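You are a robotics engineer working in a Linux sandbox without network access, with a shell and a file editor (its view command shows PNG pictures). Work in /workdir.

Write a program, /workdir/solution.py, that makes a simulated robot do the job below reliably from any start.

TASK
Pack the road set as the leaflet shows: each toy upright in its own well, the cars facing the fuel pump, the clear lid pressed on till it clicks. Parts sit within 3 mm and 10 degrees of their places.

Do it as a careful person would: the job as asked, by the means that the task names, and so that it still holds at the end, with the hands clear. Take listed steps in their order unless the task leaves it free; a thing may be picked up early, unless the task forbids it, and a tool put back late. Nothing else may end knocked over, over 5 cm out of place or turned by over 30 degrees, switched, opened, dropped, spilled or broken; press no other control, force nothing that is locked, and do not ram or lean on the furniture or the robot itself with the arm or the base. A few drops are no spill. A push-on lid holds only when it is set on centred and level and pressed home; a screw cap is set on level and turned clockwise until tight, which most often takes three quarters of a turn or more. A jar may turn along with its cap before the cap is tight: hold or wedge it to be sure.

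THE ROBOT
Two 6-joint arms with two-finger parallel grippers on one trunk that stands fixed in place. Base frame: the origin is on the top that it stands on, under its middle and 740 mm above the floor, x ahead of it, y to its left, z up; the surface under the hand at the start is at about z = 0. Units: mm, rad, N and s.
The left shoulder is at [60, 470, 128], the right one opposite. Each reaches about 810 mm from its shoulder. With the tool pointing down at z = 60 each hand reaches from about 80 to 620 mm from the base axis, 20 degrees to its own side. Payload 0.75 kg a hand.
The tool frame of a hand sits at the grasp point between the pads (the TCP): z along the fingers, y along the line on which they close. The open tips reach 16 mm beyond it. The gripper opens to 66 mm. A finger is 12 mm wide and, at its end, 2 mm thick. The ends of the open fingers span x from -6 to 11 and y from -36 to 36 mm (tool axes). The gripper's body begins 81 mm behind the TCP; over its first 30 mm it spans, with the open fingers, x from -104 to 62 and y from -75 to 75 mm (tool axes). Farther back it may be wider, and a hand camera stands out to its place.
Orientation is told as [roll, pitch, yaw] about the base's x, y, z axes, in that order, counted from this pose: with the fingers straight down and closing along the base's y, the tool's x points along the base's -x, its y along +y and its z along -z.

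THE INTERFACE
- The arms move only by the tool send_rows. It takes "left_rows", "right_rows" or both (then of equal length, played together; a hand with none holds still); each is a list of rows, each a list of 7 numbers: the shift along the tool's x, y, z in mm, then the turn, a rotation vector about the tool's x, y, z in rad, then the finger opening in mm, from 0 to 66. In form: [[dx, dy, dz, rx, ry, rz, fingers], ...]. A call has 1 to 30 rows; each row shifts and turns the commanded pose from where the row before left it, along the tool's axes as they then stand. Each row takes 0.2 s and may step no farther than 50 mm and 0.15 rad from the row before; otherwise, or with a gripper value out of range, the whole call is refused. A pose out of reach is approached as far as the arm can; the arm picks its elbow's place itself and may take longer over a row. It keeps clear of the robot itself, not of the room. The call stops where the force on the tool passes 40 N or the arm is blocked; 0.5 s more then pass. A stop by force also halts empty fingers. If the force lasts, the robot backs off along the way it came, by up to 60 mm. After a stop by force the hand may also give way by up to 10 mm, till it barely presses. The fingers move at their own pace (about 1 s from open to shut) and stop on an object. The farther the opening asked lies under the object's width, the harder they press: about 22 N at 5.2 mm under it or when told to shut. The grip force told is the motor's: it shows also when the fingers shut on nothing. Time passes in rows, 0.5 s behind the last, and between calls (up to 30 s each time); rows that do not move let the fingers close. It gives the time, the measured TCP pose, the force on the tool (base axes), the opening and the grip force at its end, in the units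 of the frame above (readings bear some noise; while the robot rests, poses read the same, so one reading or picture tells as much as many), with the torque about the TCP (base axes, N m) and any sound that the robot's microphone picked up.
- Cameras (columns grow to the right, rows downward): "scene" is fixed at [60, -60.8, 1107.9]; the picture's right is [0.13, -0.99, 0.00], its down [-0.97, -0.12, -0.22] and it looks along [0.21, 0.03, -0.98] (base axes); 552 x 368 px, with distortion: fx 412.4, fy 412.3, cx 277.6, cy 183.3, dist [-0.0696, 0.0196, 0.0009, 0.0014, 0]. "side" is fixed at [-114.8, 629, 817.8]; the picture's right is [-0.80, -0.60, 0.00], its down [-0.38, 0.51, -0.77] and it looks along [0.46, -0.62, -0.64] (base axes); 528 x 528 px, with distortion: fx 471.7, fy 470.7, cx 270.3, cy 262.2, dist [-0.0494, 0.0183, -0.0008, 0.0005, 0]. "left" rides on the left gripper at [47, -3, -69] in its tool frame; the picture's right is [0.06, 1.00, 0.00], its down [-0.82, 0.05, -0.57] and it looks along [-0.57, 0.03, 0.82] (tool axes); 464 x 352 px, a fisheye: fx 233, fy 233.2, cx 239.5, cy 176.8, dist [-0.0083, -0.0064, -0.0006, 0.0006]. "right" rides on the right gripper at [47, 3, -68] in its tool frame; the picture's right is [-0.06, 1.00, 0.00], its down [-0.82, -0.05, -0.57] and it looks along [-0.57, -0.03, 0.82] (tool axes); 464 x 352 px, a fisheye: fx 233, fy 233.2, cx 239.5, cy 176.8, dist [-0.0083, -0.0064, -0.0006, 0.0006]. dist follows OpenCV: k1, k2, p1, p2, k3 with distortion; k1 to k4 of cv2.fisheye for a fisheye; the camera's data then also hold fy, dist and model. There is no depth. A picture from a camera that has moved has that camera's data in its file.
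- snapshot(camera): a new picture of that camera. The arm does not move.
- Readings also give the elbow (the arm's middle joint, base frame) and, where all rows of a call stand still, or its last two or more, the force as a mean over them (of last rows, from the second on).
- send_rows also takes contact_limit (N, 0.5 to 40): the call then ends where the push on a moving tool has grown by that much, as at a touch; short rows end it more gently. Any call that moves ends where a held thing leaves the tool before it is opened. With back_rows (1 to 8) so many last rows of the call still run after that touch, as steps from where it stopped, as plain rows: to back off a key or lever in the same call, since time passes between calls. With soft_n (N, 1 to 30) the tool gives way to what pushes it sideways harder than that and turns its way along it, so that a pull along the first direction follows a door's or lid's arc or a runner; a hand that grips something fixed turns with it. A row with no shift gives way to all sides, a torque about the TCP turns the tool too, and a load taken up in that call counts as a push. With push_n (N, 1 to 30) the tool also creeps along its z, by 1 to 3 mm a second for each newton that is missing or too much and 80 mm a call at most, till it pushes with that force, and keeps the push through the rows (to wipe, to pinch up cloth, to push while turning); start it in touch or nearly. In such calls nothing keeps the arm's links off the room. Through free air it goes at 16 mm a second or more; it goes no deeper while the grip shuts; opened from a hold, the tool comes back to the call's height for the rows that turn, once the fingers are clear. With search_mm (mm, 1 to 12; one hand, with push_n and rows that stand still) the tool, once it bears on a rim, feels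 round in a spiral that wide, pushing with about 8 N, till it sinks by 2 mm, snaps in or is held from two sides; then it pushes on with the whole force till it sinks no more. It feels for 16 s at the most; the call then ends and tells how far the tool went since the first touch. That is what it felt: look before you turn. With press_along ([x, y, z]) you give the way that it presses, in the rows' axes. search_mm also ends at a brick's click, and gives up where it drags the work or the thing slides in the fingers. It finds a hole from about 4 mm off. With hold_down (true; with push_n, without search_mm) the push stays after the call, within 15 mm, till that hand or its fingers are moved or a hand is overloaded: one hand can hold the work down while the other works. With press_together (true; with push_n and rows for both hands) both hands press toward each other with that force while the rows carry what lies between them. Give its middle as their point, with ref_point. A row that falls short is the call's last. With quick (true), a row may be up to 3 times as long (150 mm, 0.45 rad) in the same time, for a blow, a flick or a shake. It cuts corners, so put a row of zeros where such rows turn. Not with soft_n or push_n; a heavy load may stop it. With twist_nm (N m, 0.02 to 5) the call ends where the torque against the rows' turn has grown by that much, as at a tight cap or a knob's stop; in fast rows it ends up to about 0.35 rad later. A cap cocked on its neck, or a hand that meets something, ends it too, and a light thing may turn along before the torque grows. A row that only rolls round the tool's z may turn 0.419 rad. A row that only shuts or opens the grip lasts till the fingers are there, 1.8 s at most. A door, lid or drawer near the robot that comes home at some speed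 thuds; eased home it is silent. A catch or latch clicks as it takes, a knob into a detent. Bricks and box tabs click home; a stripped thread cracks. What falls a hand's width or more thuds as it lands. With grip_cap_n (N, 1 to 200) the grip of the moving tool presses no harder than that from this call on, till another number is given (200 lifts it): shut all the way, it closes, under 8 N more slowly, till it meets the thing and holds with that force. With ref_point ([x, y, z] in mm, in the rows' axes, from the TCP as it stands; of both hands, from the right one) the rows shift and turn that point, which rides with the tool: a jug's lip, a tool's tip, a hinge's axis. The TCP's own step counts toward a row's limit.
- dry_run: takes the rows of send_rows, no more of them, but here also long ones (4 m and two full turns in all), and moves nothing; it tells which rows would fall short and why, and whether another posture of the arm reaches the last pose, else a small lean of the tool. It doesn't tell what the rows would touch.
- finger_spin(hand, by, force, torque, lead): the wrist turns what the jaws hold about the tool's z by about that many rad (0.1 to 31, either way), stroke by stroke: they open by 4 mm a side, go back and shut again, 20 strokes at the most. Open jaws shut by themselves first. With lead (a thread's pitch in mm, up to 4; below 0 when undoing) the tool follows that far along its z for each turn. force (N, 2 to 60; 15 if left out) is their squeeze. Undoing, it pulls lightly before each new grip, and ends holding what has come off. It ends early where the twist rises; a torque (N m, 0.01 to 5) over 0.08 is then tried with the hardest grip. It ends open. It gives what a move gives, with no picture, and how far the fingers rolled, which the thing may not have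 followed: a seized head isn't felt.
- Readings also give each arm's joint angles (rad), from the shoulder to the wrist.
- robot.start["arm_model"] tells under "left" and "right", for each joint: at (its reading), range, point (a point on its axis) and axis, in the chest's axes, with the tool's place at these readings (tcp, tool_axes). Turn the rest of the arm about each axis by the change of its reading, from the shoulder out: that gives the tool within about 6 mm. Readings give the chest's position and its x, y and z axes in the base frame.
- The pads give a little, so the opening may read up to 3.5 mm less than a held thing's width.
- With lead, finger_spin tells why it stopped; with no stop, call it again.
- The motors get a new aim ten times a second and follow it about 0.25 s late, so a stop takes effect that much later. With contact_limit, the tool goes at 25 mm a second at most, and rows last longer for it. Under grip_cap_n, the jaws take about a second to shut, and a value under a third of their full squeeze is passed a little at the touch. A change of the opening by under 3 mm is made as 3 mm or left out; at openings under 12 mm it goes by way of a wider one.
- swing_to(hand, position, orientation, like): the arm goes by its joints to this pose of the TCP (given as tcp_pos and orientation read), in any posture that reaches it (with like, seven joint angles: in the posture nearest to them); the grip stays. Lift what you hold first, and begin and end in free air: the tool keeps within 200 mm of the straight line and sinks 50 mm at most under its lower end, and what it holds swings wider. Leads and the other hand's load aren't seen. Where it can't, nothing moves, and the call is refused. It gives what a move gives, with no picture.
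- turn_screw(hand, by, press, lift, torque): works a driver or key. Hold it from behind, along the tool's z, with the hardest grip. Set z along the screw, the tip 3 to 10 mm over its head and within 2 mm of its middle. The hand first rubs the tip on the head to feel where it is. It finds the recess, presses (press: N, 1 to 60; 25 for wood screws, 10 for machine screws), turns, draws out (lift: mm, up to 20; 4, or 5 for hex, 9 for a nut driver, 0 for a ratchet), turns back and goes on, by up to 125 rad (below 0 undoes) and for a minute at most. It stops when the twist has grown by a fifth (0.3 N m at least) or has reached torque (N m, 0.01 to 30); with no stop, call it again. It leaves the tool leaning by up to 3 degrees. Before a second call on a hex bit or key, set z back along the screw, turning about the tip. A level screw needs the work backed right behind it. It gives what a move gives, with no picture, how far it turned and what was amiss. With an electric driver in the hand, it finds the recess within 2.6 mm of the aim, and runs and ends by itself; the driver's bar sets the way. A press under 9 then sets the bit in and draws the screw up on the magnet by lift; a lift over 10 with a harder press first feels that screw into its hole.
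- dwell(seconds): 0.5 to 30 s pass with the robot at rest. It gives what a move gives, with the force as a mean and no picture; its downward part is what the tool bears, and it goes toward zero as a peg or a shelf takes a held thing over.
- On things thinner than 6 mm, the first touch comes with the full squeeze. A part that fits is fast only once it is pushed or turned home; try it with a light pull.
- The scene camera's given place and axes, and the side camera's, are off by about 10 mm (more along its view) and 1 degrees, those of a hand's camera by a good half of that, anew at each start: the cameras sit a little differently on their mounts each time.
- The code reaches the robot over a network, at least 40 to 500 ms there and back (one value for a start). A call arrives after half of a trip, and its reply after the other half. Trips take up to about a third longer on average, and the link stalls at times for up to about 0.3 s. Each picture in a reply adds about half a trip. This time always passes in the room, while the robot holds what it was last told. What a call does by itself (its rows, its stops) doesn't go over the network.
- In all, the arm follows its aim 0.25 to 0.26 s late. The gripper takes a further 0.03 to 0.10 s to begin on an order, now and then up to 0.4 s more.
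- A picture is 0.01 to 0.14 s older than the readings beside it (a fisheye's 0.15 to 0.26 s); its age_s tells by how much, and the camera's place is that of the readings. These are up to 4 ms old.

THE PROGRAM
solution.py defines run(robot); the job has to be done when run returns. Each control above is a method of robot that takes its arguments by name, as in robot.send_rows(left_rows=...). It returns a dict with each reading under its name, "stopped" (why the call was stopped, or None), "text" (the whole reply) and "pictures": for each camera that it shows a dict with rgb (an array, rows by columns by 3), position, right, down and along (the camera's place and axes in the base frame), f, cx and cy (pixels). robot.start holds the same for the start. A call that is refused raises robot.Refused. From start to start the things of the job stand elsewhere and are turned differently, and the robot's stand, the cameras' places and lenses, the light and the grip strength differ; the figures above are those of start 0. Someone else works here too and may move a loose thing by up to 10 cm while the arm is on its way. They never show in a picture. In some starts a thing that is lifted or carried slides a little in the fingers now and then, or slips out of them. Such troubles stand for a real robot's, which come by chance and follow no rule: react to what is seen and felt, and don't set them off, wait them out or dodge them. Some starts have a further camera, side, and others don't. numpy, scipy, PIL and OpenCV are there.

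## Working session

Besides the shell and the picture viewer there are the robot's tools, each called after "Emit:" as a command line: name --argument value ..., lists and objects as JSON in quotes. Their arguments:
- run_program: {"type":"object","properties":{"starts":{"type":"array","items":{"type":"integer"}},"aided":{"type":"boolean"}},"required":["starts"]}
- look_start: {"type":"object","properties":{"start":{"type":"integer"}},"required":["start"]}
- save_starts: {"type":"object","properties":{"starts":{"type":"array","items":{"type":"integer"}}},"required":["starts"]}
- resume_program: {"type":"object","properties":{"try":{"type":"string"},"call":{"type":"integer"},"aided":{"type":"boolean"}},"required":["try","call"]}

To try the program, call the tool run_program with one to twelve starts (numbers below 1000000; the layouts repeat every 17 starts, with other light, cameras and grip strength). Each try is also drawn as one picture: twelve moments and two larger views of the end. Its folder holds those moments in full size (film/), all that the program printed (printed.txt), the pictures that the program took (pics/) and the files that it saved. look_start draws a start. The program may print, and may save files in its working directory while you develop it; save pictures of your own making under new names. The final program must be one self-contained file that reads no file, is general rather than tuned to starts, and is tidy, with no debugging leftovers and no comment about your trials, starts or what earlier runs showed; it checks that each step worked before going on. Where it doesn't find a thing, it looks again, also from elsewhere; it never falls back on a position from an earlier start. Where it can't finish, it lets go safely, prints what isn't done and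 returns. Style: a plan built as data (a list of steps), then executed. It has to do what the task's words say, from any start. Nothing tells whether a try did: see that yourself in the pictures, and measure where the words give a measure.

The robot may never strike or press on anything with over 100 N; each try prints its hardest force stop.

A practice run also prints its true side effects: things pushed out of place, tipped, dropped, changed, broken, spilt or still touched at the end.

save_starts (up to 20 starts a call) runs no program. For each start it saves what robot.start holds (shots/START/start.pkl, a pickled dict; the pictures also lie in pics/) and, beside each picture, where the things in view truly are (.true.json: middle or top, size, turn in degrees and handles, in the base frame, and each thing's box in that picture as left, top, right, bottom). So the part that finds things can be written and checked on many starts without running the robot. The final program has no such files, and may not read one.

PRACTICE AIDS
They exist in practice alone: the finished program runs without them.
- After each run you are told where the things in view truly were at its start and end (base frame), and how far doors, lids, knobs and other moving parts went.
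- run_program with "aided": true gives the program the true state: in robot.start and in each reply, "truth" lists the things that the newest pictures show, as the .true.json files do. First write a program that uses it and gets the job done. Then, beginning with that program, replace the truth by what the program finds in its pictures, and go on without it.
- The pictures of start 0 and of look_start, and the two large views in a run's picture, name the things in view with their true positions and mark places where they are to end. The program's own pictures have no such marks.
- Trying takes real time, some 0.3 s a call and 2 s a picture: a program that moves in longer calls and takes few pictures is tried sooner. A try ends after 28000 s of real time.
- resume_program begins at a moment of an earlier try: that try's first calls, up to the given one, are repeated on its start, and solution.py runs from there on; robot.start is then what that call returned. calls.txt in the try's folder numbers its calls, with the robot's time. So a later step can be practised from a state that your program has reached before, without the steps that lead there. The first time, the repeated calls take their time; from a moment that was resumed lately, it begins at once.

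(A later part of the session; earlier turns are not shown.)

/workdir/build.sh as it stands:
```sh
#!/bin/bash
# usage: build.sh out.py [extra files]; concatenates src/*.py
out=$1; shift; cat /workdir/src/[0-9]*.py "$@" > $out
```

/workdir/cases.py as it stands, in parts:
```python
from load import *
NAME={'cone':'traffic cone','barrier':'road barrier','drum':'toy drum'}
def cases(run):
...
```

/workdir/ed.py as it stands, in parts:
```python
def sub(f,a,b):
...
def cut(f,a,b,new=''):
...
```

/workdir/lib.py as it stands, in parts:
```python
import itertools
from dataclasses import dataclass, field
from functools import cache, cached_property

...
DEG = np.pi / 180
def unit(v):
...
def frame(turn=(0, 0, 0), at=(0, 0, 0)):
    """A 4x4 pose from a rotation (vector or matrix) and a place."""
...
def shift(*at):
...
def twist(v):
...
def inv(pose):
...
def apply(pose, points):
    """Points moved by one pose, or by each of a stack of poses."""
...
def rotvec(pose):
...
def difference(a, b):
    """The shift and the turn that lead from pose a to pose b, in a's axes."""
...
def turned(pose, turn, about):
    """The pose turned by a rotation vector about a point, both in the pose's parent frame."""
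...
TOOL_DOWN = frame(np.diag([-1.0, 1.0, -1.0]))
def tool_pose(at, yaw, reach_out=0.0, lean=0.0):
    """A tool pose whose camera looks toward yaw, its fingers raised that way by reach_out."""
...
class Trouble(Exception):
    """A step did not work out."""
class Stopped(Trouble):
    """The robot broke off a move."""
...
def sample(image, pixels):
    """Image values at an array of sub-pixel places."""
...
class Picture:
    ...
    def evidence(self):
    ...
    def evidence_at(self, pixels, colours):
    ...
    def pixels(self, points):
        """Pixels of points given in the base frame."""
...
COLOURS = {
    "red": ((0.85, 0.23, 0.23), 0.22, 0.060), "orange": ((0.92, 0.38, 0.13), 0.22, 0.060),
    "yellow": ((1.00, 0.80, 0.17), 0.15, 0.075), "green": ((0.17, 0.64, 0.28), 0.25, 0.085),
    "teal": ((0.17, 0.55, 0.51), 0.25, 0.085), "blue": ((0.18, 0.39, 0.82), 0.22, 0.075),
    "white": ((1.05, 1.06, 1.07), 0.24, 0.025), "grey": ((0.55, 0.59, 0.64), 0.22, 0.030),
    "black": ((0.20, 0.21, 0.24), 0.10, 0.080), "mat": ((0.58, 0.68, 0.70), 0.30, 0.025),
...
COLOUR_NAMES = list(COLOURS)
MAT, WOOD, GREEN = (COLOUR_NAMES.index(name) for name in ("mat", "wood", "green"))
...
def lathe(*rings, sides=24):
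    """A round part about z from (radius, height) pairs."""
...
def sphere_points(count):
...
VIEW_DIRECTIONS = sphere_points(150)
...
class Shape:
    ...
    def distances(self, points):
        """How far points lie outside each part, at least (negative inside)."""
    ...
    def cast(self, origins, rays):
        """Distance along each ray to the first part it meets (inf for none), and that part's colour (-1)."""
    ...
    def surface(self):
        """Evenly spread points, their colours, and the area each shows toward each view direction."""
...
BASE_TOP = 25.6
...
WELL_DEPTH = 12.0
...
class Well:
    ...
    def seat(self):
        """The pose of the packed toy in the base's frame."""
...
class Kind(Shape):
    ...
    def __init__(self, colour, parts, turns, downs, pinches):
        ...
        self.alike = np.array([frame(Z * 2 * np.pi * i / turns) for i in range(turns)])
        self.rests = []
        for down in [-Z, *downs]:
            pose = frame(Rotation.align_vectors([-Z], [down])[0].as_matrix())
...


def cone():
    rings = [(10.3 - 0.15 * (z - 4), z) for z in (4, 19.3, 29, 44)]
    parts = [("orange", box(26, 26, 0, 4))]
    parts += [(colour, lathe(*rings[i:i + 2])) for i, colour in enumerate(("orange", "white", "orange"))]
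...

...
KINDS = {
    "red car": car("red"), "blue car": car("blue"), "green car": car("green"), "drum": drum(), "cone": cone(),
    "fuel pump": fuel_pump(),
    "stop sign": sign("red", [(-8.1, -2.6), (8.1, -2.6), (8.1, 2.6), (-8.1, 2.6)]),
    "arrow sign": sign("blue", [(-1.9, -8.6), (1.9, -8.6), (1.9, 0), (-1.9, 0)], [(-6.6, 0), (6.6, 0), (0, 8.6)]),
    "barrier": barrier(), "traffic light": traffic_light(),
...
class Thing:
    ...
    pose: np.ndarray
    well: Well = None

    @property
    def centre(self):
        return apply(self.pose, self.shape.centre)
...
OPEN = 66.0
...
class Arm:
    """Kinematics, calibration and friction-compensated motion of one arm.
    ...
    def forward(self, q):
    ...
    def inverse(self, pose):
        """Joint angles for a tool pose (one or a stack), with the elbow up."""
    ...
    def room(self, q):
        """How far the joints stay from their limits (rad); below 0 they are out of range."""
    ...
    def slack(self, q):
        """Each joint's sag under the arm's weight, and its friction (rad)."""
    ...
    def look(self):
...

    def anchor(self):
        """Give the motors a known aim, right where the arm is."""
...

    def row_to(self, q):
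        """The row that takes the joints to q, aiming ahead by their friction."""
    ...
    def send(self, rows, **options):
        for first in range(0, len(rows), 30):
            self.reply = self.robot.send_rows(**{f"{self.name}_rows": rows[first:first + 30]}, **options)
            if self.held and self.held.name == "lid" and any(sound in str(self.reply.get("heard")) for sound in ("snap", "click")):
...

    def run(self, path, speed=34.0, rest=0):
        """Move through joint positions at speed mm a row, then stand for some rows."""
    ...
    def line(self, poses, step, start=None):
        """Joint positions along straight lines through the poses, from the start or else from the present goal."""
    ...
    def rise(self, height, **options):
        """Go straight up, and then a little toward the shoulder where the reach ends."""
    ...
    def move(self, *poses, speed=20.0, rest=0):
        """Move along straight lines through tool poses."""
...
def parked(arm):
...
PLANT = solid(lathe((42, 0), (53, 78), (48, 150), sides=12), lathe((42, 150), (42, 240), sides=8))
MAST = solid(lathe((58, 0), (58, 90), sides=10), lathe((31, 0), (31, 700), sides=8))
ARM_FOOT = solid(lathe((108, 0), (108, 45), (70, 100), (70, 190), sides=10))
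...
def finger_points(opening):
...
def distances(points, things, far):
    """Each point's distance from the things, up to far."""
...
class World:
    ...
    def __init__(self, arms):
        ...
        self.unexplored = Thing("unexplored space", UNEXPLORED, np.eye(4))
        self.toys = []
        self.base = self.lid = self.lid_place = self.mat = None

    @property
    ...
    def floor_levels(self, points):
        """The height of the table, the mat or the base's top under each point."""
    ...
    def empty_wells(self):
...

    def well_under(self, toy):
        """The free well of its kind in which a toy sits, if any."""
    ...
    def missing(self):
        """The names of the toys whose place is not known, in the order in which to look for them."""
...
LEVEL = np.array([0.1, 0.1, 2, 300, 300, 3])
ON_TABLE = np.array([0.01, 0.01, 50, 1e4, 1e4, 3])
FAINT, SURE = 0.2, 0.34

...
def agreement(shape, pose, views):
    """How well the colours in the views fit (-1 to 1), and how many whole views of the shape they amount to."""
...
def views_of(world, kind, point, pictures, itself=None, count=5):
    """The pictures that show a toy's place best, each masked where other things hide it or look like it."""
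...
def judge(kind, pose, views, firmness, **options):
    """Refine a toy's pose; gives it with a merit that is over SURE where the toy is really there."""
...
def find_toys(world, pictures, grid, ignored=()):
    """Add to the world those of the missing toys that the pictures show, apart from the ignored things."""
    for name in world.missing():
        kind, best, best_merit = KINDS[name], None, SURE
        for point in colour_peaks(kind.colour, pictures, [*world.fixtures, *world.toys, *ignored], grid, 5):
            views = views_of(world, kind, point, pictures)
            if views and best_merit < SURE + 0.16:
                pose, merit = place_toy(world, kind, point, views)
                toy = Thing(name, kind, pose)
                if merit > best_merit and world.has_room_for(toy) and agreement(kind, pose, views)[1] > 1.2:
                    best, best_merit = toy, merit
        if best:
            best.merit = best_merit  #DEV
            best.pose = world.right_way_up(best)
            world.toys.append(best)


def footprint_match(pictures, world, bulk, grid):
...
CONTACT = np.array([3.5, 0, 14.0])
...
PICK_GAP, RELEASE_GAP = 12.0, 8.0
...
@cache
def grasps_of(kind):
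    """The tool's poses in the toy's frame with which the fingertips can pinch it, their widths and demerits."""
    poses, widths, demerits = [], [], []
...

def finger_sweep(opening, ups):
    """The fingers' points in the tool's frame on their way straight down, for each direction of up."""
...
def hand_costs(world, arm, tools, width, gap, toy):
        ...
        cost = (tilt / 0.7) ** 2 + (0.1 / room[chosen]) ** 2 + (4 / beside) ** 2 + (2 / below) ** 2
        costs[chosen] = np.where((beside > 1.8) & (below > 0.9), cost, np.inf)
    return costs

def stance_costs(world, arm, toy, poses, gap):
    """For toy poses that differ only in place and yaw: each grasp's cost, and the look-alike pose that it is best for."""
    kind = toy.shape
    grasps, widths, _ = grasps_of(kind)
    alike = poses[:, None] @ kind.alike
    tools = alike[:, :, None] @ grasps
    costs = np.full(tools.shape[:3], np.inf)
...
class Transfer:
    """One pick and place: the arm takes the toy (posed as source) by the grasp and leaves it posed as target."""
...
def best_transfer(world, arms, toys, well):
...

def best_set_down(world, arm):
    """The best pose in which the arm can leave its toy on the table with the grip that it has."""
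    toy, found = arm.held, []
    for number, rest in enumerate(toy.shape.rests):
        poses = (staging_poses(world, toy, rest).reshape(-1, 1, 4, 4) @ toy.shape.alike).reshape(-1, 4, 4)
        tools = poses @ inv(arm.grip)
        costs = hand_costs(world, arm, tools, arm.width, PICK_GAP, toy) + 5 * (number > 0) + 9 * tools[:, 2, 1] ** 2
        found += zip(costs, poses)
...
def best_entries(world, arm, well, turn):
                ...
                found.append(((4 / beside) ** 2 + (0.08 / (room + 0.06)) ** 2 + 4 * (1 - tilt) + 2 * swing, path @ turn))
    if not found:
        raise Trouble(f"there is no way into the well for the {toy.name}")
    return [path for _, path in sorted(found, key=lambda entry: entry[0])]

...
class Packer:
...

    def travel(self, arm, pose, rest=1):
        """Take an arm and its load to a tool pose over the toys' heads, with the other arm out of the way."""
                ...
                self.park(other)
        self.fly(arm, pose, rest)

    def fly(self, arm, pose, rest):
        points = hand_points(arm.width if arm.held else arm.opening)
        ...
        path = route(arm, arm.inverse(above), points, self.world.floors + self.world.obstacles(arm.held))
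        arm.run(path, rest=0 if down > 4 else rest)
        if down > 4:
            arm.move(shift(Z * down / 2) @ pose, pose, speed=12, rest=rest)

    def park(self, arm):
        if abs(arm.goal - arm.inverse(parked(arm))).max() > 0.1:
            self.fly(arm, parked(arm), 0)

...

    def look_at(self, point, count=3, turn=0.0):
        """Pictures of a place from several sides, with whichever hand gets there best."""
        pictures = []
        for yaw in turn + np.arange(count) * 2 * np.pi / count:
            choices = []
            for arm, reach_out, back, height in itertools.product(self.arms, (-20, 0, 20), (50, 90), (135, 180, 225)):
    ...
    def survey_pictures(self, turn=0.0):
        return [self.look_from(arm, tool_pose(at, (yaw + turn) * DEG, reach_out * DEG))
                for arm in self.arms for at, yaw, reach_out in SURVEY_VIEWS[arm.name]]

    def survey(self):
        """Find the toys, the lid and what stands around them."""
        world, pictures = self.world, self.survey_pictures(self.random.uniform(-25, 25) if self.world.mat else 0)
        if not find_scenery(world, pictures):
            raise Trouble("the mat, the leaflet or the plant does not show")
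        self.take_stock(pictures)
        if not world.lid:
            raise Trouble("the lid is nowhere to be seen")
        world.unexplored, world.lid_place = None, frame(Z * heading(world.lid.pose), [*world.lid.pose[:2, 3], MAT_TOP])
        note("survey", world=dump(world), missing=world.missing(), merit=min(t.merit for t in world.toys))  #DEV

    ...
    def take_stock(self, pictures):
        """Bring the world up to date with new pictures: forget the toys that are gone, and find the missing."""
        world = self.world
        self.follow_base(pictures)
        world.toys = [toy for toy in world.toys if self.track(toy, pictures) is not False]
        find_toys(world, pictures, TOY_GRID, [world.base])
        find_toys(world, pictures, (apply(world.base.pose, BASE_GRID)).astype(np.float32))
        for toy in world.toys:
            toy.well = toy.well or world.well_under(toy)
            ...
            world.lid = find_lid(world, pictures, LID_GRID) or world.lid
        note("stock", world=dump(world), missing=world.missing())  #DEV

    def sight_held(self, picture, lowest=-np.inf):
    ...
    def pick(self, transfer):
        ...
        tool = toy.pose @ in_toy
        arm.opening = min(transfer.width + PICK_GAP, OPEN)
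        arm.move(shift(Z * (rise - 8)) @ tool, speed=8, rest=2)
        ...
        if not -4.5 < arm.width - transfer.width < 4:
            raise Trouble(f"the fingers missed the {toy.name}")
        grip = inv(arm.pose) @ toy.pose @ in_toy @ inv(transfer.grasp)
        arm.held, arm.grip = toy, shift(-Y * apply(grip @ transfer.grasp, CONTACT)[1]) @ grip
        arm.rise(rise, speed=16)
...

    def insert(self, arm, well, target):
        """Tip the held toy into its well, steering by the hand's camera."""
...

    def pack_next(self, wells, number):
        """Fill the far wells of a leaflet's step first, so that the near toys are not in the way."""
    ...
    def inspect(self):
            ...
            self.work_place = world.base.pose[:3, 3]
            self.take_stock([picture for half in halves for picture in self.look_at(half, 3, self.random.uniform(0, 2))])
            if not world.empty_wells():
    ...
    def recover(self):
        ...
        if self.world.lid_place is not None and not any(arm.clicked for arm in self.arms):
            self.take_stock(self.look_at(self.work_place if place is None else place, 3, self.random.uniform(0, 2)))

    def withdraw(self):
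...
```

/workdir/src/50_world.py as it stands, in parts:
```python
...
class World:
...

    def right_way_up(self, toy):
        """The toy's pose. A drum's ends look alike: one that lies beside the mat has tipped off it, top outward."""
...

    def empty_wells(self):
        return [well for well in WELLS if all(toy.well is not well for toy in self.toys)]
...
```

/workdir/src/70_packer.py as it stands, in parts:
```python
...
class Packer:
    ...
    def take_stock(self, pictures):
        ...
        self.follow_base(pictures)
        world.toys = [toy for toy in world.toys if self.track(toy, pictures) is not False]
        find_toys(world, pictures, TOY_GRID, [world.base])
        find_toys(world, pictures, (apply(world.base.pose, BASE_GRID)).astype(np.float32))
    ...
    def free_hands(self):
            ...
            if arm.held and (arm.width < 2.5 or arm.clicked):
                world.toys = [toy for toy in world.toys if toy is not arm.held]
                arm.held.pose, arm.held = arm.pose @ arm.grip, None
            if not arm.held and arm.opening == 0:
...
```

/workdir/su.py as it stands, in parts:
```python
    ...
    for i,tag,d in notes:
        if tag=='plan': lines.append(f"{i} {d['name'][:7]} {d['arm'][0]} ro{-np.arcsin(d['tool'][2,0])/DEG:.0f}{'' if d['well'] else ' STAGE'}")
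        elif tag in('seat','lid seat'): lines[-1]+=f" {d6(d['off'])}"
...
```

View /workdir/v/h.png

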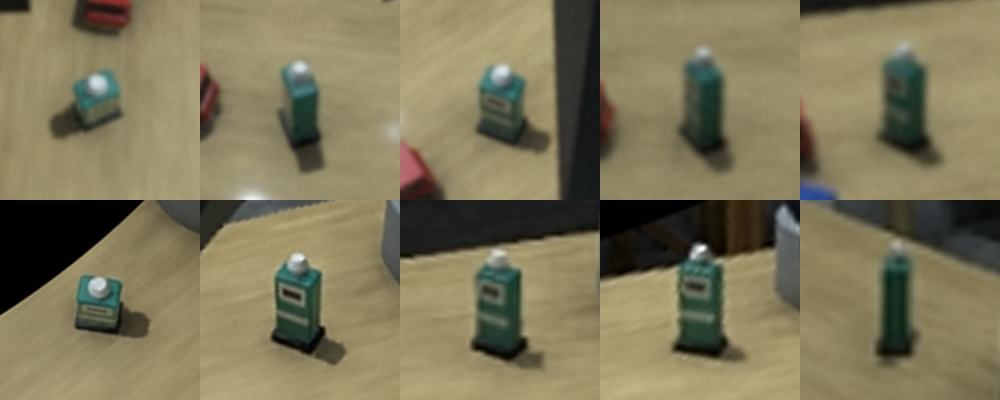

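```bash
cd /workdir && export OMP_NUM_THREADS=1 && cat > m2.py <<'E'
from m1 import *
import collections
for run in('015_start6','015_start11','015_start9','015_start4'):
    st,log,notes=load(run);arms,base=arms_of(st,notes)
    a=[n[0] for n in notes if n[1]=='cal'][0];b=[n[0] for n in notes if n[1]=='survey'][0]
    w=world_at(st,notes,b,arms);P=pics(log,notes,arms,a,b)
    t=[t for t in st['truth'] if t['name']=='fuel pump'][0];kind=KINDS['fuel pump'];c=np.array(t['centre'])
    known=[x for x in w.toys if x.name=='fuel pump']
    pose=known[0].pose if known else frame(Z*t['yaw']*DEG,[c[0],c[1],0])
    V=views_of(w,kind,c,P,known[0] if known else None)
    pose,m=judge(kind,pose,V,LEVEL);print(run,c,pose[:3,3],m,agreement(kind,pose,V))
    for v in V:
        p=v.picture;pts,ar,col,sh=kind.surface;eye=unit(apply(inv(pose),p.pose[:3,3])-kind.centre)
        s=(ar@eye>0.3*np.linalg.norm(ar,axis=1))&sh[(VIEW_DIRECTIONS@eye).argmax()]&(col==kind.colour)
        px=p.pixels(apply(pose,pts[s]));e=sample(p.evidence[...,:4],px),
        E=np.stack([p.evidence_at(px,np.full(len(px),k)) for k in range(len(COLOURS))],1);E[:,MAT]=-1
        print('  ',p.index,int(np.linalg.norm(c-p.pose[:3,3])),np.median(sample(p.rgb/p.white.astype('f'),px),0),E[:,kind.colour].mean().round(2),collections.Counter(COLOUR_NAMES[k] for k in E.argmax(1)).most_common(4))
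E
python m2.py
```

```text
015_start6 [  93. -227.   28.] [  94.16 -226.4     0.65] 0.3311269114975602 (np.float64(-0.4633665572957459), np.float64(3.9338437509633897))
   37 254 [0.45 0.64 0.56] -0.08 [('teal', 7), ('wood', 2), ('grey', 1)]
   51 257 [0.21 0.35 0.26] -0.19 [('teal', 14), ('black', 14), ('wood', 6), ('white', 4)]
   43 276 [0.39 0.46 0.35] -0.67 [('wood', 12), ('white', 10), ('teal', 7), ('grey', 6)]
   49 388 [0.31 0.36 0.27] -0.49 [('wood', 19), ('black', 14), ('grey', 13), ('teal', 13)]
   53 434 [0.26 0.35 0.26] -0.58 [('black', 26), ('wood', 16), ('white', 10), ('grey', 8)]
015_start11 [  27. -119.   28.] [  27.92 -120.02    1.06] 0.5672163975406843 (np.float64(-0.32197824229152344), np.float64(4.505259839920891))
   37 259 [0.36 0.62 0.59] 0.0 [('teal', 6), ('grey', 2), ('white', 1)]
   51 308 [0.3  0.41 0.31] -0.46 [('wood', 16), ('teal', 16), ('black', 15), ('white', 9)]
   49 464 [0.32 0.42 0.3 ] -0.42 [('teal', 18), ('black', 15), ('wood', 14), ('white', 8)]
   53 528 [0.35 0.44 0.33] -0.66 [('wood', 23), ('white', 12), ('teal', 10), ('black', 8)]
   56 626 [0.23 0.31 0.22] -0.23 [('black', 13), ('teal', 11), ('wood', 8), ('grey', 2)]
015_start9 [ 237. -386.   37.] [ 235.72 -386.12   11.06] 0.6482457478334531 (np.float64(0.09878934834645968), np.float64(3.822899820723675))
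   45 225 [0.12 0.3  0.28] 0.12 [('teal', 44), ('grey', 16)]
   43 238 [0.18 0.4  0.38] 0.3 [('teal', 8), ('grey', 1), ('black', 1)]
   51 275 [0.08 0.25 0.23] 0.38 [('teal', 38), ('black', 2), ('grey', 2), ('white', 1)]
   53 306 [0.12 0.24 0.23] 0.14 [('teal', 27), ('black', 7), ('grey', 4), ('white', 3)]
   58 660 [0.09 0.24 0.2 ] 0.08 [('teal', 23), ('black', 5), ('wood', 3), ('grey', 3)]
015_start4 [ 217. -483.   11.] [ 223.43 -455.62   13.39] 0.5848984017346528 (np.float64(0.008114159839099945), np.float64(4.201093300788823))
   47 278 [0.15 0.32 0.31] 0.26 [('teal', 39), ('grey', 4), ('black', 4), ('white', 1)]
   51 361 [0.2  0.4  0.39] 0.0 [('teal', 17), ('wood', 4), ('grey', 3)]
   49 401 [0.31 0.72 0.64] 0.35 [('teal', 22), ('white', 2)]
   58 766 [0.29 0.37 0.33] -0.74 [('grey', 8), ('black', 8), ('wood', 4), ('teal', 3)]
   37 431 [0.17 0.23 0.21] -0.5 [('black', 28), ('teal', 10), ('grey', 8), ('white', 4)]
```

```bash
cd /workdir && rm -rf src_v4 && cp -r src src_v4 && cat ed.py && cat > p1.py <<'E'
from ed import *
A='src/40_arm.py';W='src/50_world.py';P='src/60_planner.py';K='src/70_packer.py';S='src/55_search.py';T='src/35_toys.py'
# ---- B: restate the aim
cut(A,'    def anchor(self):','    def row_to','''    def heed(self, reply):
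        self.reply = reply
        if self.held and self.held.name == "lid" and any(sound in str(reply.get("heard")) for sound in ("snap", "click")):
            self.clicked = True
        if reply["stopped"]:
            self.goal, self.aim, self.anchored = self.joints, self.joints - self.offsets, False
            raise Stopped(f"the {self.name} arm was stopped: {reply['stopped']}")

    def restate_aim(self):
        """Give the motors their aim outright: rows only add to it, and the robot clips it near its limits."""
        pose = self.forward(self.aim)
        angles = Rotation.from_matrix((pose @ TOOL_DOWN)[:3, :3]).as_euler("xyz")
        self.heed(self.robot.swing_to(hand=self.name, position=pose[:3, 3].tolist(), orientation=angles.tolist(),
                                      like=self.reply[f"{self.name}_joint angles"]))

    def anchor(self):
        """Give the motors a known aim, right where the arm is."""
        self.goal, self.trail = self.joints, np.zeros(6)
        self.aim = self.goal - self.offsets - self.slack(self.goal)[0]
        self.restate_aim()
        self.anchored = True

''')
cut(A,'            self.reply = self.robot.send_rows(','    def run(','''            self.heed(self.robot.send_rows(**{f"{self.name}_rows": rows[first:first + 30]}, **options))

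''')
sub(K,'''        arm.run(path, rest=0 if down > 4 else rest)
''','''        arm.run(path)
        if arm.room(arm.goal) > 0.02:
            with suppress(self.robot.Refused):
                arm.restate_aim()
''')
sub(K,'''            arm.move(shift(Z * down / 2) @ pose, pose, speed=12, rest=rest)
''','''            arm.move(shift(Z * down / 2) @ pose, pose, speed=12, rest=1)
''')
sub(K,'def travel(self, arm, pose, rest=1):','def travel(self, arm, pose):')
sub(K,'self.fly(arm, pose, rest)','self.fly(arm, pose)')
sub(K,'def fly(self, arm, pose, rest):','def fly(self, arm, pose):')
sub(K,'self.fly(arm, parked(arm), 0)','self.fly(arm, parked(arm))')
sub(K,'''        arm.run(path)
        if arm.room''','''        arm.run(path, rest=1)
        if arm.room''')
sub('src/10_geometry.py','import itertools\n','import itertools\nfrom contextlib import suppress\n')
sub(W,'lathe((58, 0), (58, 90), sides=10), lathe((31, 0), (31, 700), sides=8)','lathe((64, 0), (64, 90), sides=10), lathe((40, 0), (40, 700), sides=8)')
sub(K,'''        return [self.look_from(arm, tool_pose(at, (yaw + turn) * DEG, reach_out * DEG))
                for arm in self.arms for at, yaw, reach_out in SURVEY_VIEWS[arm.name]]
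''','''        """Pictures of the whole table; each view is turned where the arm allows it."""
        pictures = []
        for arm in self.arms:
            for at, yaw, reach_out in SURVEY_VIEWS[arm.name]:
                usual, varied = (tool_pose(at, (yaw + by) * DEG, reach_out * DEG) for by in (0, turn))
                pictures.append(self.look_from(arm, varied if arm.room(arm.inverse(varied)) > 0.05 else usual))
        return pictures
''')
# ---- C: hints
sub(S,'''    """Add to the world those of the missing toys that the pictures show, apart from the ignored things."""
    for name in world.missing():
        kind, best, best_merit = KINDS[name], None, SURE
''','''    """Add to the world those of the missing toys that the pictures show, apart from the ignored things.

    Gives (merit, name, place) for what looked somewhat like one of them."""
    hints = []
    for name in world.missing():
        kind, best, best_merit = KINDS[name], None, SURE
''')
sub(S,'''                    best, best_merit = toy, merit
''','''                    best, best_merit = toy, merit
                hints.append((merit, name, point))
''')
sub(S,'''            world.toys.append(best)
''','''            world.toys.append(best)
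    return hints
''')
sub(K,'''        find_toys(world, pictures, TOY_GRID, [world.base])
        find_toys(world, pictures, (apply(world.base.pose, BASE_GRID)).astype(np.float32))
''','''        hints = find_toys(world, pictures, TOY_GRID, [world.base])
        hints += find_toys(world, pictures, apply(world.base.pose, BASE_GRID).astype(np.float32))
''')
sub(K,'''        """Bring the world up to date with new pictures: forget the toys that are gone, and find the missing."""
''','''        """Bring the world up to date with new pictures: forget the toys that are gone, and find the missing.

        Gives the names and places of those that may have shown, the likeliest first."""
''')
sub(K,'''        note("stock", world=dump(world), missing=world.missing())  #DEV
''','''        note("stock", world=dump(world), missing=world.missing(), hints=hints)  #DEV
        return [(name, place) for _, name, place in sorted(hints, key=lambda hint: -hint[0]) if name in world.missing()]

    def seek_missing(self, hints):
        """Look for the missing toys: from close by where pictures have hinted at them, and all over the table."""
        world = self.world
        for turn in (0, 25, -25):
            if turn and world.missing():
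                hints = self.take_stock(self.survey_pictures(turn))
            looks_left = 3
            for name, place in hints:
                if looks_left and name in world.missing() and distances(place[None], world.toys, 9)[0] > 8:
                    looks_left -= 1
                    self.take_stock(self.look_at(place))
''')
sub(K,'''        self.take_stock(pictures)
        if not world.lid:''','''        hints = self.take_stock(pictures)
        if not world.lid:''')
sub(K,'''        note("survey", world''','''        self.seek_missing(hints)
        note("survey", world''')
sub(K,'self.survey_pictures(self.random.uniform(-25, 25) if self.world.mat else 0)','self.survey_pictures(self.random.uniform(-25, 25) if self.world.mat else 0)')
sub(K,'''    def look_at(self, point, count=3, turn=0.0):
        """Pictures of a place from several sides, with whichever hand gets there best."""
        pictures = []
        for yaw in turn + np.arange(count) * 2 * np.pi / count:
''','''    def look_at(self, point):
        """Pictures of a place from three sides, each time other ones, with whichever hand gets there best."""
        pictures = []
        for yaw in (self.random.uniform(0, 120) + np.array([0, 120, 240])) * DEG:
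''')
sub(K,'self.look_at(half, 3, self.random.uniform(0, 2))','self.look_at(half)')
sub(K,'''            self.take_stock(self.look_at(self.work_place if place is None else place, 3, self.random.uniform(0, 2)))
''','''            self.seek_missing(self.take_stock(self.look_at(self.work_place if place is None else place)))
''')
sub(K,'''            self.take_stock([picture for half in halves for picture in self.look_at(half)])
''','''            self.seek_missing(self.take_stock([picture for half in halves for picture in self.look_at(half)]))
''')
# ---- A: rescue
cut(T,'        self.rests = []\n','\n\ndef cone','''        self.rests = [self.standing(frame(Rotation.align_vectors([-Z], [down])[0].as_matrix())) for down in [-Z, *downs]]

    def standing(self, pose):
        """The pose shifted so that the toy's centre is over the origin and its lowest point on the floor."""
        x, y, _ = apply(pose, self.centre)
        return shift(-x, -y, -apply(pose, self.corners)[:, 2].min()) @ pose
''')
cut(P,'@cache\ndef grasps_of','def finger_sweep','''def spare_pinches(kind):
    """Pinches for a toy that lies awkwardly: from each spot on it straight through to one that faces the other way."""
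    for point, axis in zip(kind.surface[0], unit(kind.surface[1])):
        origins = point + 1.5 * np.cross(axis, sphere_points(8)) - 100 * axis
        widths = 100 - np.minimum(kind.cast(origins, np.tile(axis, (8, 1)))[0], 100)
        middle = point - axis * widths.mean() / 2
        if np.ptp(widths) < 1.1 and 4 < widths.mean() < OPEN - 6:
            yield middle, axis, widths.mean(), np.linalg.norm(middle - kind.centre) / 10 + np.ptp(widths)


@cache
def grasps_of(kind, spare=False):
    """The tool's poses in the toy's frame with which the fingertips can pinch it, their widths and demerits."""
    pinches, step = (spare_pinches(kind), 15) if spare else (kind.pinches, 7.5)
    poses, widths, demerits = [], [], []
    for (point, axis, width, demerit), side, pitch in itertools.product(pinches, (1, -1), np.arange(0, 360, step) * DEG):
        y = axis * side
        across = unit(np.cross(y, Z if abs(y[2]) < 0.9 else X))
        z = across * np.sin(pitch) + np.cross(y, across) * np.cos(pitch)
        pose = frame(np.c_[np.cross(y, z), y, z], point) @ shift(-CONTACT)
        if kind.distances(apply(pose, finger_points(width + 4))).min() > 0:
            poses.append(pose), widths.append(width), demerits.append(demerit)
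    return np.array(poses), np.array(widths), np.array(demerits)


''')
sub(P,'''        costs[chosen] = np.where''','''        for snag in world.snags:
            cost += 5 * np.exp(-(((tools - snag)[:, :3] / [0.5, 0.5, 0.5, 25]) ** 2).sum((1, 2)))
        costs[chosen] = np.where''')
sub(W,'''        self.toys = []
''','''        self.toys = []
        self.snags = []  # tool poses at which a pinch or an entry has failed
''')
sub(P,'''def stance_costs(world, arm, toy, poses, gap):''','''def stance_costs(world, arm, toy, poses, gap, spare=False):''')
sub(P,'''    grasps, widths, _ = grasps_of(kind)
    alike = poses[:, None] @ kind.alike
''','''    grasps, widths, _ = grasps_of(kind, spare)
    alike = poses[:, None] @ kind.alike[:1 if spare else None]
''')
sub(P,'''    well: Well
    cost: float
''','''    well: Well
    cost: float
    gap: float = PICK_GAP
''')
sub(P,'''def best_set_down(world, arm):
    """The best pose in which the arm can leave its toy on the table with the grip that it has."""
    toy, found = arm.held, []
    for number, rest in enumerate(toy.shape.rests):
''','''def best_rescue(world, arms, toy):
    """The easiest pinch of any kind that lifts a toy out of a tight place, if there is one."""
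    grasps, widths, demerits = grasps_of(toy.shape, True)
    for gap in (PICK_GAP, 7):
        costs = np.array([stance_costs(world, arm, toy, toy.pose[None], gap, True)[0][0] for arm in arms]) + demerits
        arm, grasp = np.unravel_index(costs.argmin(), costs.shape)
        if np.isfinite(costs.min()):
            return Transfer(toy, arms[arm], grasps[grasp], widths[grasp], toy.pose, None, None, costs.min(), gap)
    return None


def best_set_down(world, arm):
    """The best pose in which the arm can leave its toy on the table with the grip that it has: upright, lying, or as it is."""
    toy, found = arm.held, []
    as_held = toy.shape.standing(arm.pose @ arm.grip)
    for rest, demerit in zip([as_held, *toy.shape.rests], [20, 0, 5, 5, 5]):
''')
sub(P,'+ 5 * (number > 0) + 9 * tools','+ demerit + 9 * tools')
sub(K,'arm.opening = min(transfer.width + PICK_GAP, OPEN)','arm.opening = min(transfer.width + transfer.gap, OPEN)')
sub(K,'''            raise Trouble(f"the fingers missed the {toy.name}")
''','''            self.world.snags.append(tool)
            raise Trouble(f"the fingers missed the {toy.name}")
''')
sub(K,'''        arm.held, arm.grip = toy, shift''','''        toy.well = None
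        arm.held, arm.grip = toy, shift''')
cut(K,'    def insert(self','    def pack_next','''    def push_home(self, arm, well, turn):
        """Lower the held toy the rest of the way into its well; tells whether it is in."""
        for _ in range(2):
            miss = difference(well.seat, self.check_hold(arm, BASE_TOP + 0.5)[1] @ inv(turn))
            note("seat", off=miss)  #DEV
            if miss[2] > WELL_DEPTH - 3 or np.hypot(*miss[:2]) > 6 or np.hypot(*miss[3:5]) > 12 * DEG:
                break
            arm.rise(min(1 - miss[2], -0.5), speed=3, rest=1)
            if miss[2] < WELL_DEPTH - 5 - 0.6 * well.overhang:
                return True
        arm.grip = inv(arm.pose) @ shift(-Z * max(miss[2] - WELL_DEPTH, 0)) @ arm.pose @ arm.grip
        return False

    def leave_in_well(self, arm, well):
        toy, world = arm.held, self.world
        toy.well, toy.pose = well, world.base.pose @ well.seat
        self.release(arm, RELEASE_GAP + 2)
        note("released", name=toy.name)  #DEV
        picture = self.look(arm)
        in_base = inv(self.sight_base(picture)) @ picture.pose
        picture.pose = world.base.pose @ in_base
        if self.track(toy, [picture]) is False:
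            raise Trouble(f"the {toy.name} does not sit in its well")

    def insert(self, arm, well, target):
        """Tip the held toy into its well, steering by the hand's camera."""
        world = self.world
        turn = inv(world.base.pose @ well.seat) @ target
        for attempt in range(3):
            entries = best_entries(world, arm, well, turn)
            if not entries:
                break
            entry = entries[attempt % len(entries)]
            self.travel(arm, shift(Z * 4) @ world.base.pose @ entry[0] @ inv(arm.grip))
            self.work_place = apply(world.base.pose, well.seat[:3, 3])
            base, pose = self.check_hold(arm)
            note("hover", off=difference(entry[0], pose), tilt=rotvec(entry[0] @ inv(turn)), lag=difference(arm.forward(arm.goal), arm.pose), entry=entry, base=base)  #DEV
            tools = base @ entry @ inv(arm.grip)
            arm.run(arm.line(tools[:2], 5) + arm.line(tools[1:], 2.5, tools[1]), rest=1)
            note("down", force=arm.reply[f"{arm.name}_contact_force"], lag=arm.pose[:3, 3] - arm.forward(arm.goal)[:3, 3])  #DEV
            if self.push_home(arm, well, turn):
                self.leave_in_well(arm, well)
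                return
            arm.rise(25, speed=6)
        world.snags.append(target @ inv(arm.grip))
        raise Trouble(f"the {arm.held.name} would not go into its well")

    def clear_away(self, toy):
        """Move an awkwardly placed toy into the open, or else the nearest of its neighbours that can be taken."""
        world = self.world
        for other in sorted(world.toys, key=lambda other: np.linalg.norm(other.centre - toy.centre))[:4]:
            transfer = best_rescue(world, self.arms, other)
            if transfer:
                note("plan", name=other.name, arm=transfer.arm.name, cost=transfer.cost, well=False, width=transfer.width, tool=transfer.source @ transfer.grasp, source=transfer.source, rescue=transfer.gap)  #DEV
                self.pick(transfer)
                self.set_down(transfer.arm, best_set_down(world, transfer.arm))
                self.seek_missing(self.take_stock(self.look_at(other.centre)))
                return
        raise Trouble(f"there is no way to take the {toy.name}")

    def pack(self, well):
        """Bring a toy into the well, setting it down on the way where it needs another grip or the other arm.

        What lies loose on the base comes first."""
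        world = self.world
        for _ in range(8):
            if well not in world.empty_wells():
                return
            toys = world.strays()[:1] or [toy for toy in world.toys if toy.name == well.toy and not toy.well]
            if not toys:
                raise Trouble(f"the {well.toy} is nowhere to be seen")
            transfer = best_transfer(world, self.arms, toys, well) if toys[0].name == well.toy else None
            if transfer is None:
                self.clear_away(toys[0])
                continue
            note("plan", name=well.toy, arm=transfer.arm.name, cost=transfer.cost, well=bool(transfer.well), width=transfer.width, tool=transfer.target @ transfer.grasp, source=transfer.source)  #DEV
            self.pick(transfer)
            if transfer.well:
                self.insert(transfer.arm, well, transfer.target)
            else:
                self.set_down(transfer.arm, transfer.target)
        raise Trouble(f"the {well.toy} did not get to its well")

''')
sub(P,'''    if not found:
        raise Trouble(f"there is no way into the well for the {toy.name}")
''','')
sub(W,'''    def well_under''','''    def strays(self):
        """The toys that lie loose on the base."""
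        return [toy for toy in self.toys if not toy.well and self.floor_levels(toy.centre[None])[0] == BASE_TOP]

    def well_under''')
sub(S,'FAINT, SURE = 0.2, 0.34','FAINT, SURE = 0.2, 0.34')
E
python p1.py && ./build.sh lib.py dev.py && cat > m3.py <<'E'
from m1 import *
import time
st,log,notes=pickle.load(open('runs/015_start16/log.pkl','rb'));arms,base=arms_of(st,notes)
w=world_at(st,notes,199,arms);toy=w.strays()[0];print(toy.name,toy.pose)
for n,k in KINDS.items():
    t=time.time();g=grasps_of(k,True);print(n,len(grasps_of(k)[0]),len(g[0]),len(set(g[1])),round(time.time()-t,1))
t=time.time();tr=best_rescue(w,list(arms.values()),toy);print(time.time()-t,tr.arm.name,tr.width,tr.cost,tr.gap,tr.source@tr.grasp,apply(tr.grasp,CONTACT))
a=tr.arm;a.held=toy;a.grip=inv(tr.grasp);P=tr.source@tr.grasp
Arm.pose=property(lambda s:P);Arm.width=property(lambda s:tr.width)
t=time.time();print(best_set_down(w,a),time.time()-t)
E
OMP_NUM_THREADS=1 python m3.py
```

```text
def sub(f,a,b):
    f='/workdir/'+f;s=open(f).read(); assert s.count(a)==1,(f,a,s.count(a)); open(f,'w').write(s.replace(a,b))
def cut(f,a,b,new=''):
    f='/workdir/'+f;s=open(f).read(); i=s.index(a); j=s.index(b,i) if b else len(s); open(f,'w').write(s[:i]+new+s[j:])
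barrier [[  0.02   0.01  -1.   350.26]
 [  0.99   0.12   0.02 133.86]
 [  0.12  -0.99  -0.01  32.48]
 [  0.     0.     0.     1.  ]]
red car 288 6081 129 1.1
blue car 288 6081 129 1.0
green car 288 6081 129 1.0
drum 96 10848 204 1.3
cone 240 5269 153 1.0
fuel pump 192 7532 143 1.2
stop sign 220 6995 148 1.1
arrow sign 220 6849 141 1.1
barrier 160 6520 124 1.3
traffic light 96 7717 129 1.3
0.6358494758605957 left 37.99999999993904 0.6269957967045086 12.0 [[  0.02   1.     0.01 331.07]
 [  0.99  -0.02   0.12 127.39]
 [  0.12   0.01  -0.99  45.45]
 [  0.     0.     0.     1.  ]] [-1.66  0.2  19.  ]
[[ -0.99  -0.12  -0.02 110.33]
 [  0.02   0.01  -1.    99.  ]
 [  0.12  -0.99  -0.01  12.14]
 [  0.     0.     0.     1.  ]] 0.021063804626464844
```

```bash
cd /workdir && cat > p2.py <<'E'
from ed import *
W='src/50_world.py';K='src/70_packer.py'
cut(W,'    def right_way_up','    def empty_wells','''    def forget(self, toy):
        self.toys = [other for other in self.toys if other is not toy]
        self.last_seen[toy.name] = toy

    def right_way_up(self, toy):
        """The toy's pose. A drum's ends look alike: one that lies has tipped off the mat or from its last place, top outward."""
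        outward = unit((apply(inv(self.mat.pose), toy.centre) / MAT_SHAPE.corners.max(0) * [1, 1, 0]) ** 9)
        if last := self.last_seen.get(toy.name):
            outward = (unit(toy.centre - last.centre) + 2 * last.pose[:3, 2]) * [1, 1, 0]
        if toy.name == "drum" and toy.pose[:3, 2] @ (3 * Z + outward) < 0:
            return turned(toy.pose, toy.pose[:3, 0] * np.pi, toy.centre)
        return toy.pose

''')
sub(W,'''        self.toys = []
''','''        self.toys, self.last_seen = [], {}
''')
sub(K,'''        world.toys = [toy for toy in world.toys if self.track(toy, pictures) is not False]
''','''        for toy in [toy for toy in world.toys if self.track(toy, pictures) is False]:
            world.forget(toy)
''')
sub(K,'''                world.toys = [toy for toy in world.toys if toy is not arm.held]
''','''                world.forget(arm.held)
''')
E
python p2.py; export OMP_NUM_THREADS=1; python - <<'E'
from load import *
import json
for run in sorted(glob.glob('runs/01[45]*')):
    st,log,notes=pickle.load(open(run+'/log.pkl','rb'))
    T=[]
    for n,kw,rep in log:
        d=[(t['tilt']) for t in rep.get('truth',[]) if t['name']=='toy drum']
        if len(d)==2 and (not T or np.abs(np.subtract(T[-1],d)).max()>25): T.append(d)
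    print(run,T)
E
```

```text
runs/014_start1 [[90, 0], [90, 26], [90, 0], [10, 0]]
runs/014_start12 [[0, 90], [0, 15]]
runs/014_start3 [[90, 90], [90, 55], [90, 14], [2, 0]]
runs/014_start8 [[0, 0]]
runs/015_start10 [[90, 0], [90, 70], [90, 8], [9, 0]]
runs/015_start11 [[0, 0]]
runs/015_start13 [[0, 0]]
runs/015_start14 [[0, 0]]
runs/015_start15 [[0, 0]]
runs/015_start16 [[0, 0]]
runs/015_start4 [[90, 0], [54, 0], [15, 0]]
runs/015_start6 [[0, 0]]
runs/015_start7 [[0, 0]]
runs/015_start9 [[0, 0]]
```

```bash
cd /workdir
cat > e21.py <<'E'


plain_send = Arm.send
DROPS = dict(rng=None, count=0, lid=0)


def faulty_send(self, rows, **options):
    rng = DROPS["rng"] = DROPS["rng"] or np.random.default_rng(int(abs(self.robot.start["pictures"]["scene"]["position"][1]) * 1000) + 1)
    if self.held and not options and len(rows) > 3 and self.opening == 0 and not self.clicked and self.anchored:
        pose, places = self.pose, []
        for row in rows:
            pose = pose @ twist(np.array(row[:6]))
            places.append(pose[:3, 3])
        places = np.array(places)
        lid = self.held.name == "lid"
        over = (abs(places[:, :2] - [354, 20]) < [125, 175]).all(1)
        good = np.flatnonzero((places[:, 2] > 72) & (over | lid))
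        if len(good) and (rng.random() < 0.2 and DROPS["count"] < 7 if not lid else rng.random() < 0.3 and DROPS["lid"] < 1):
            DROPS["lid" if lid else "count"] += 1
            k = rng.choice(good)
            plain_send(self, rows[:k + 1][:29] + [[0.0] * 6 + [min(self.width + 14, OPEN)]])
            plain_send(self, [[0.0] * 7] * 2)
            self.goal, self.aim, self.anchored = self.joints, self.joints - self.offsets, False
            raise Stopped(f"DROP {self.held.name} at {self.pose[:3, 3].round()}")
    plain_send(self, rows, **options)


Arm.send = faulty_send
E
sed -i "s/{'' if d\['well'\] else ' STAGE'}/{' RESCUE%d'%d['rescue'] if 'rescue' in d else '' if d['well'] else ' STAGE'}/" su.py; ./build.sh solution.py dev.py e21.py; ./build.sh lib.py dev.py
```

```text
(no output)
```

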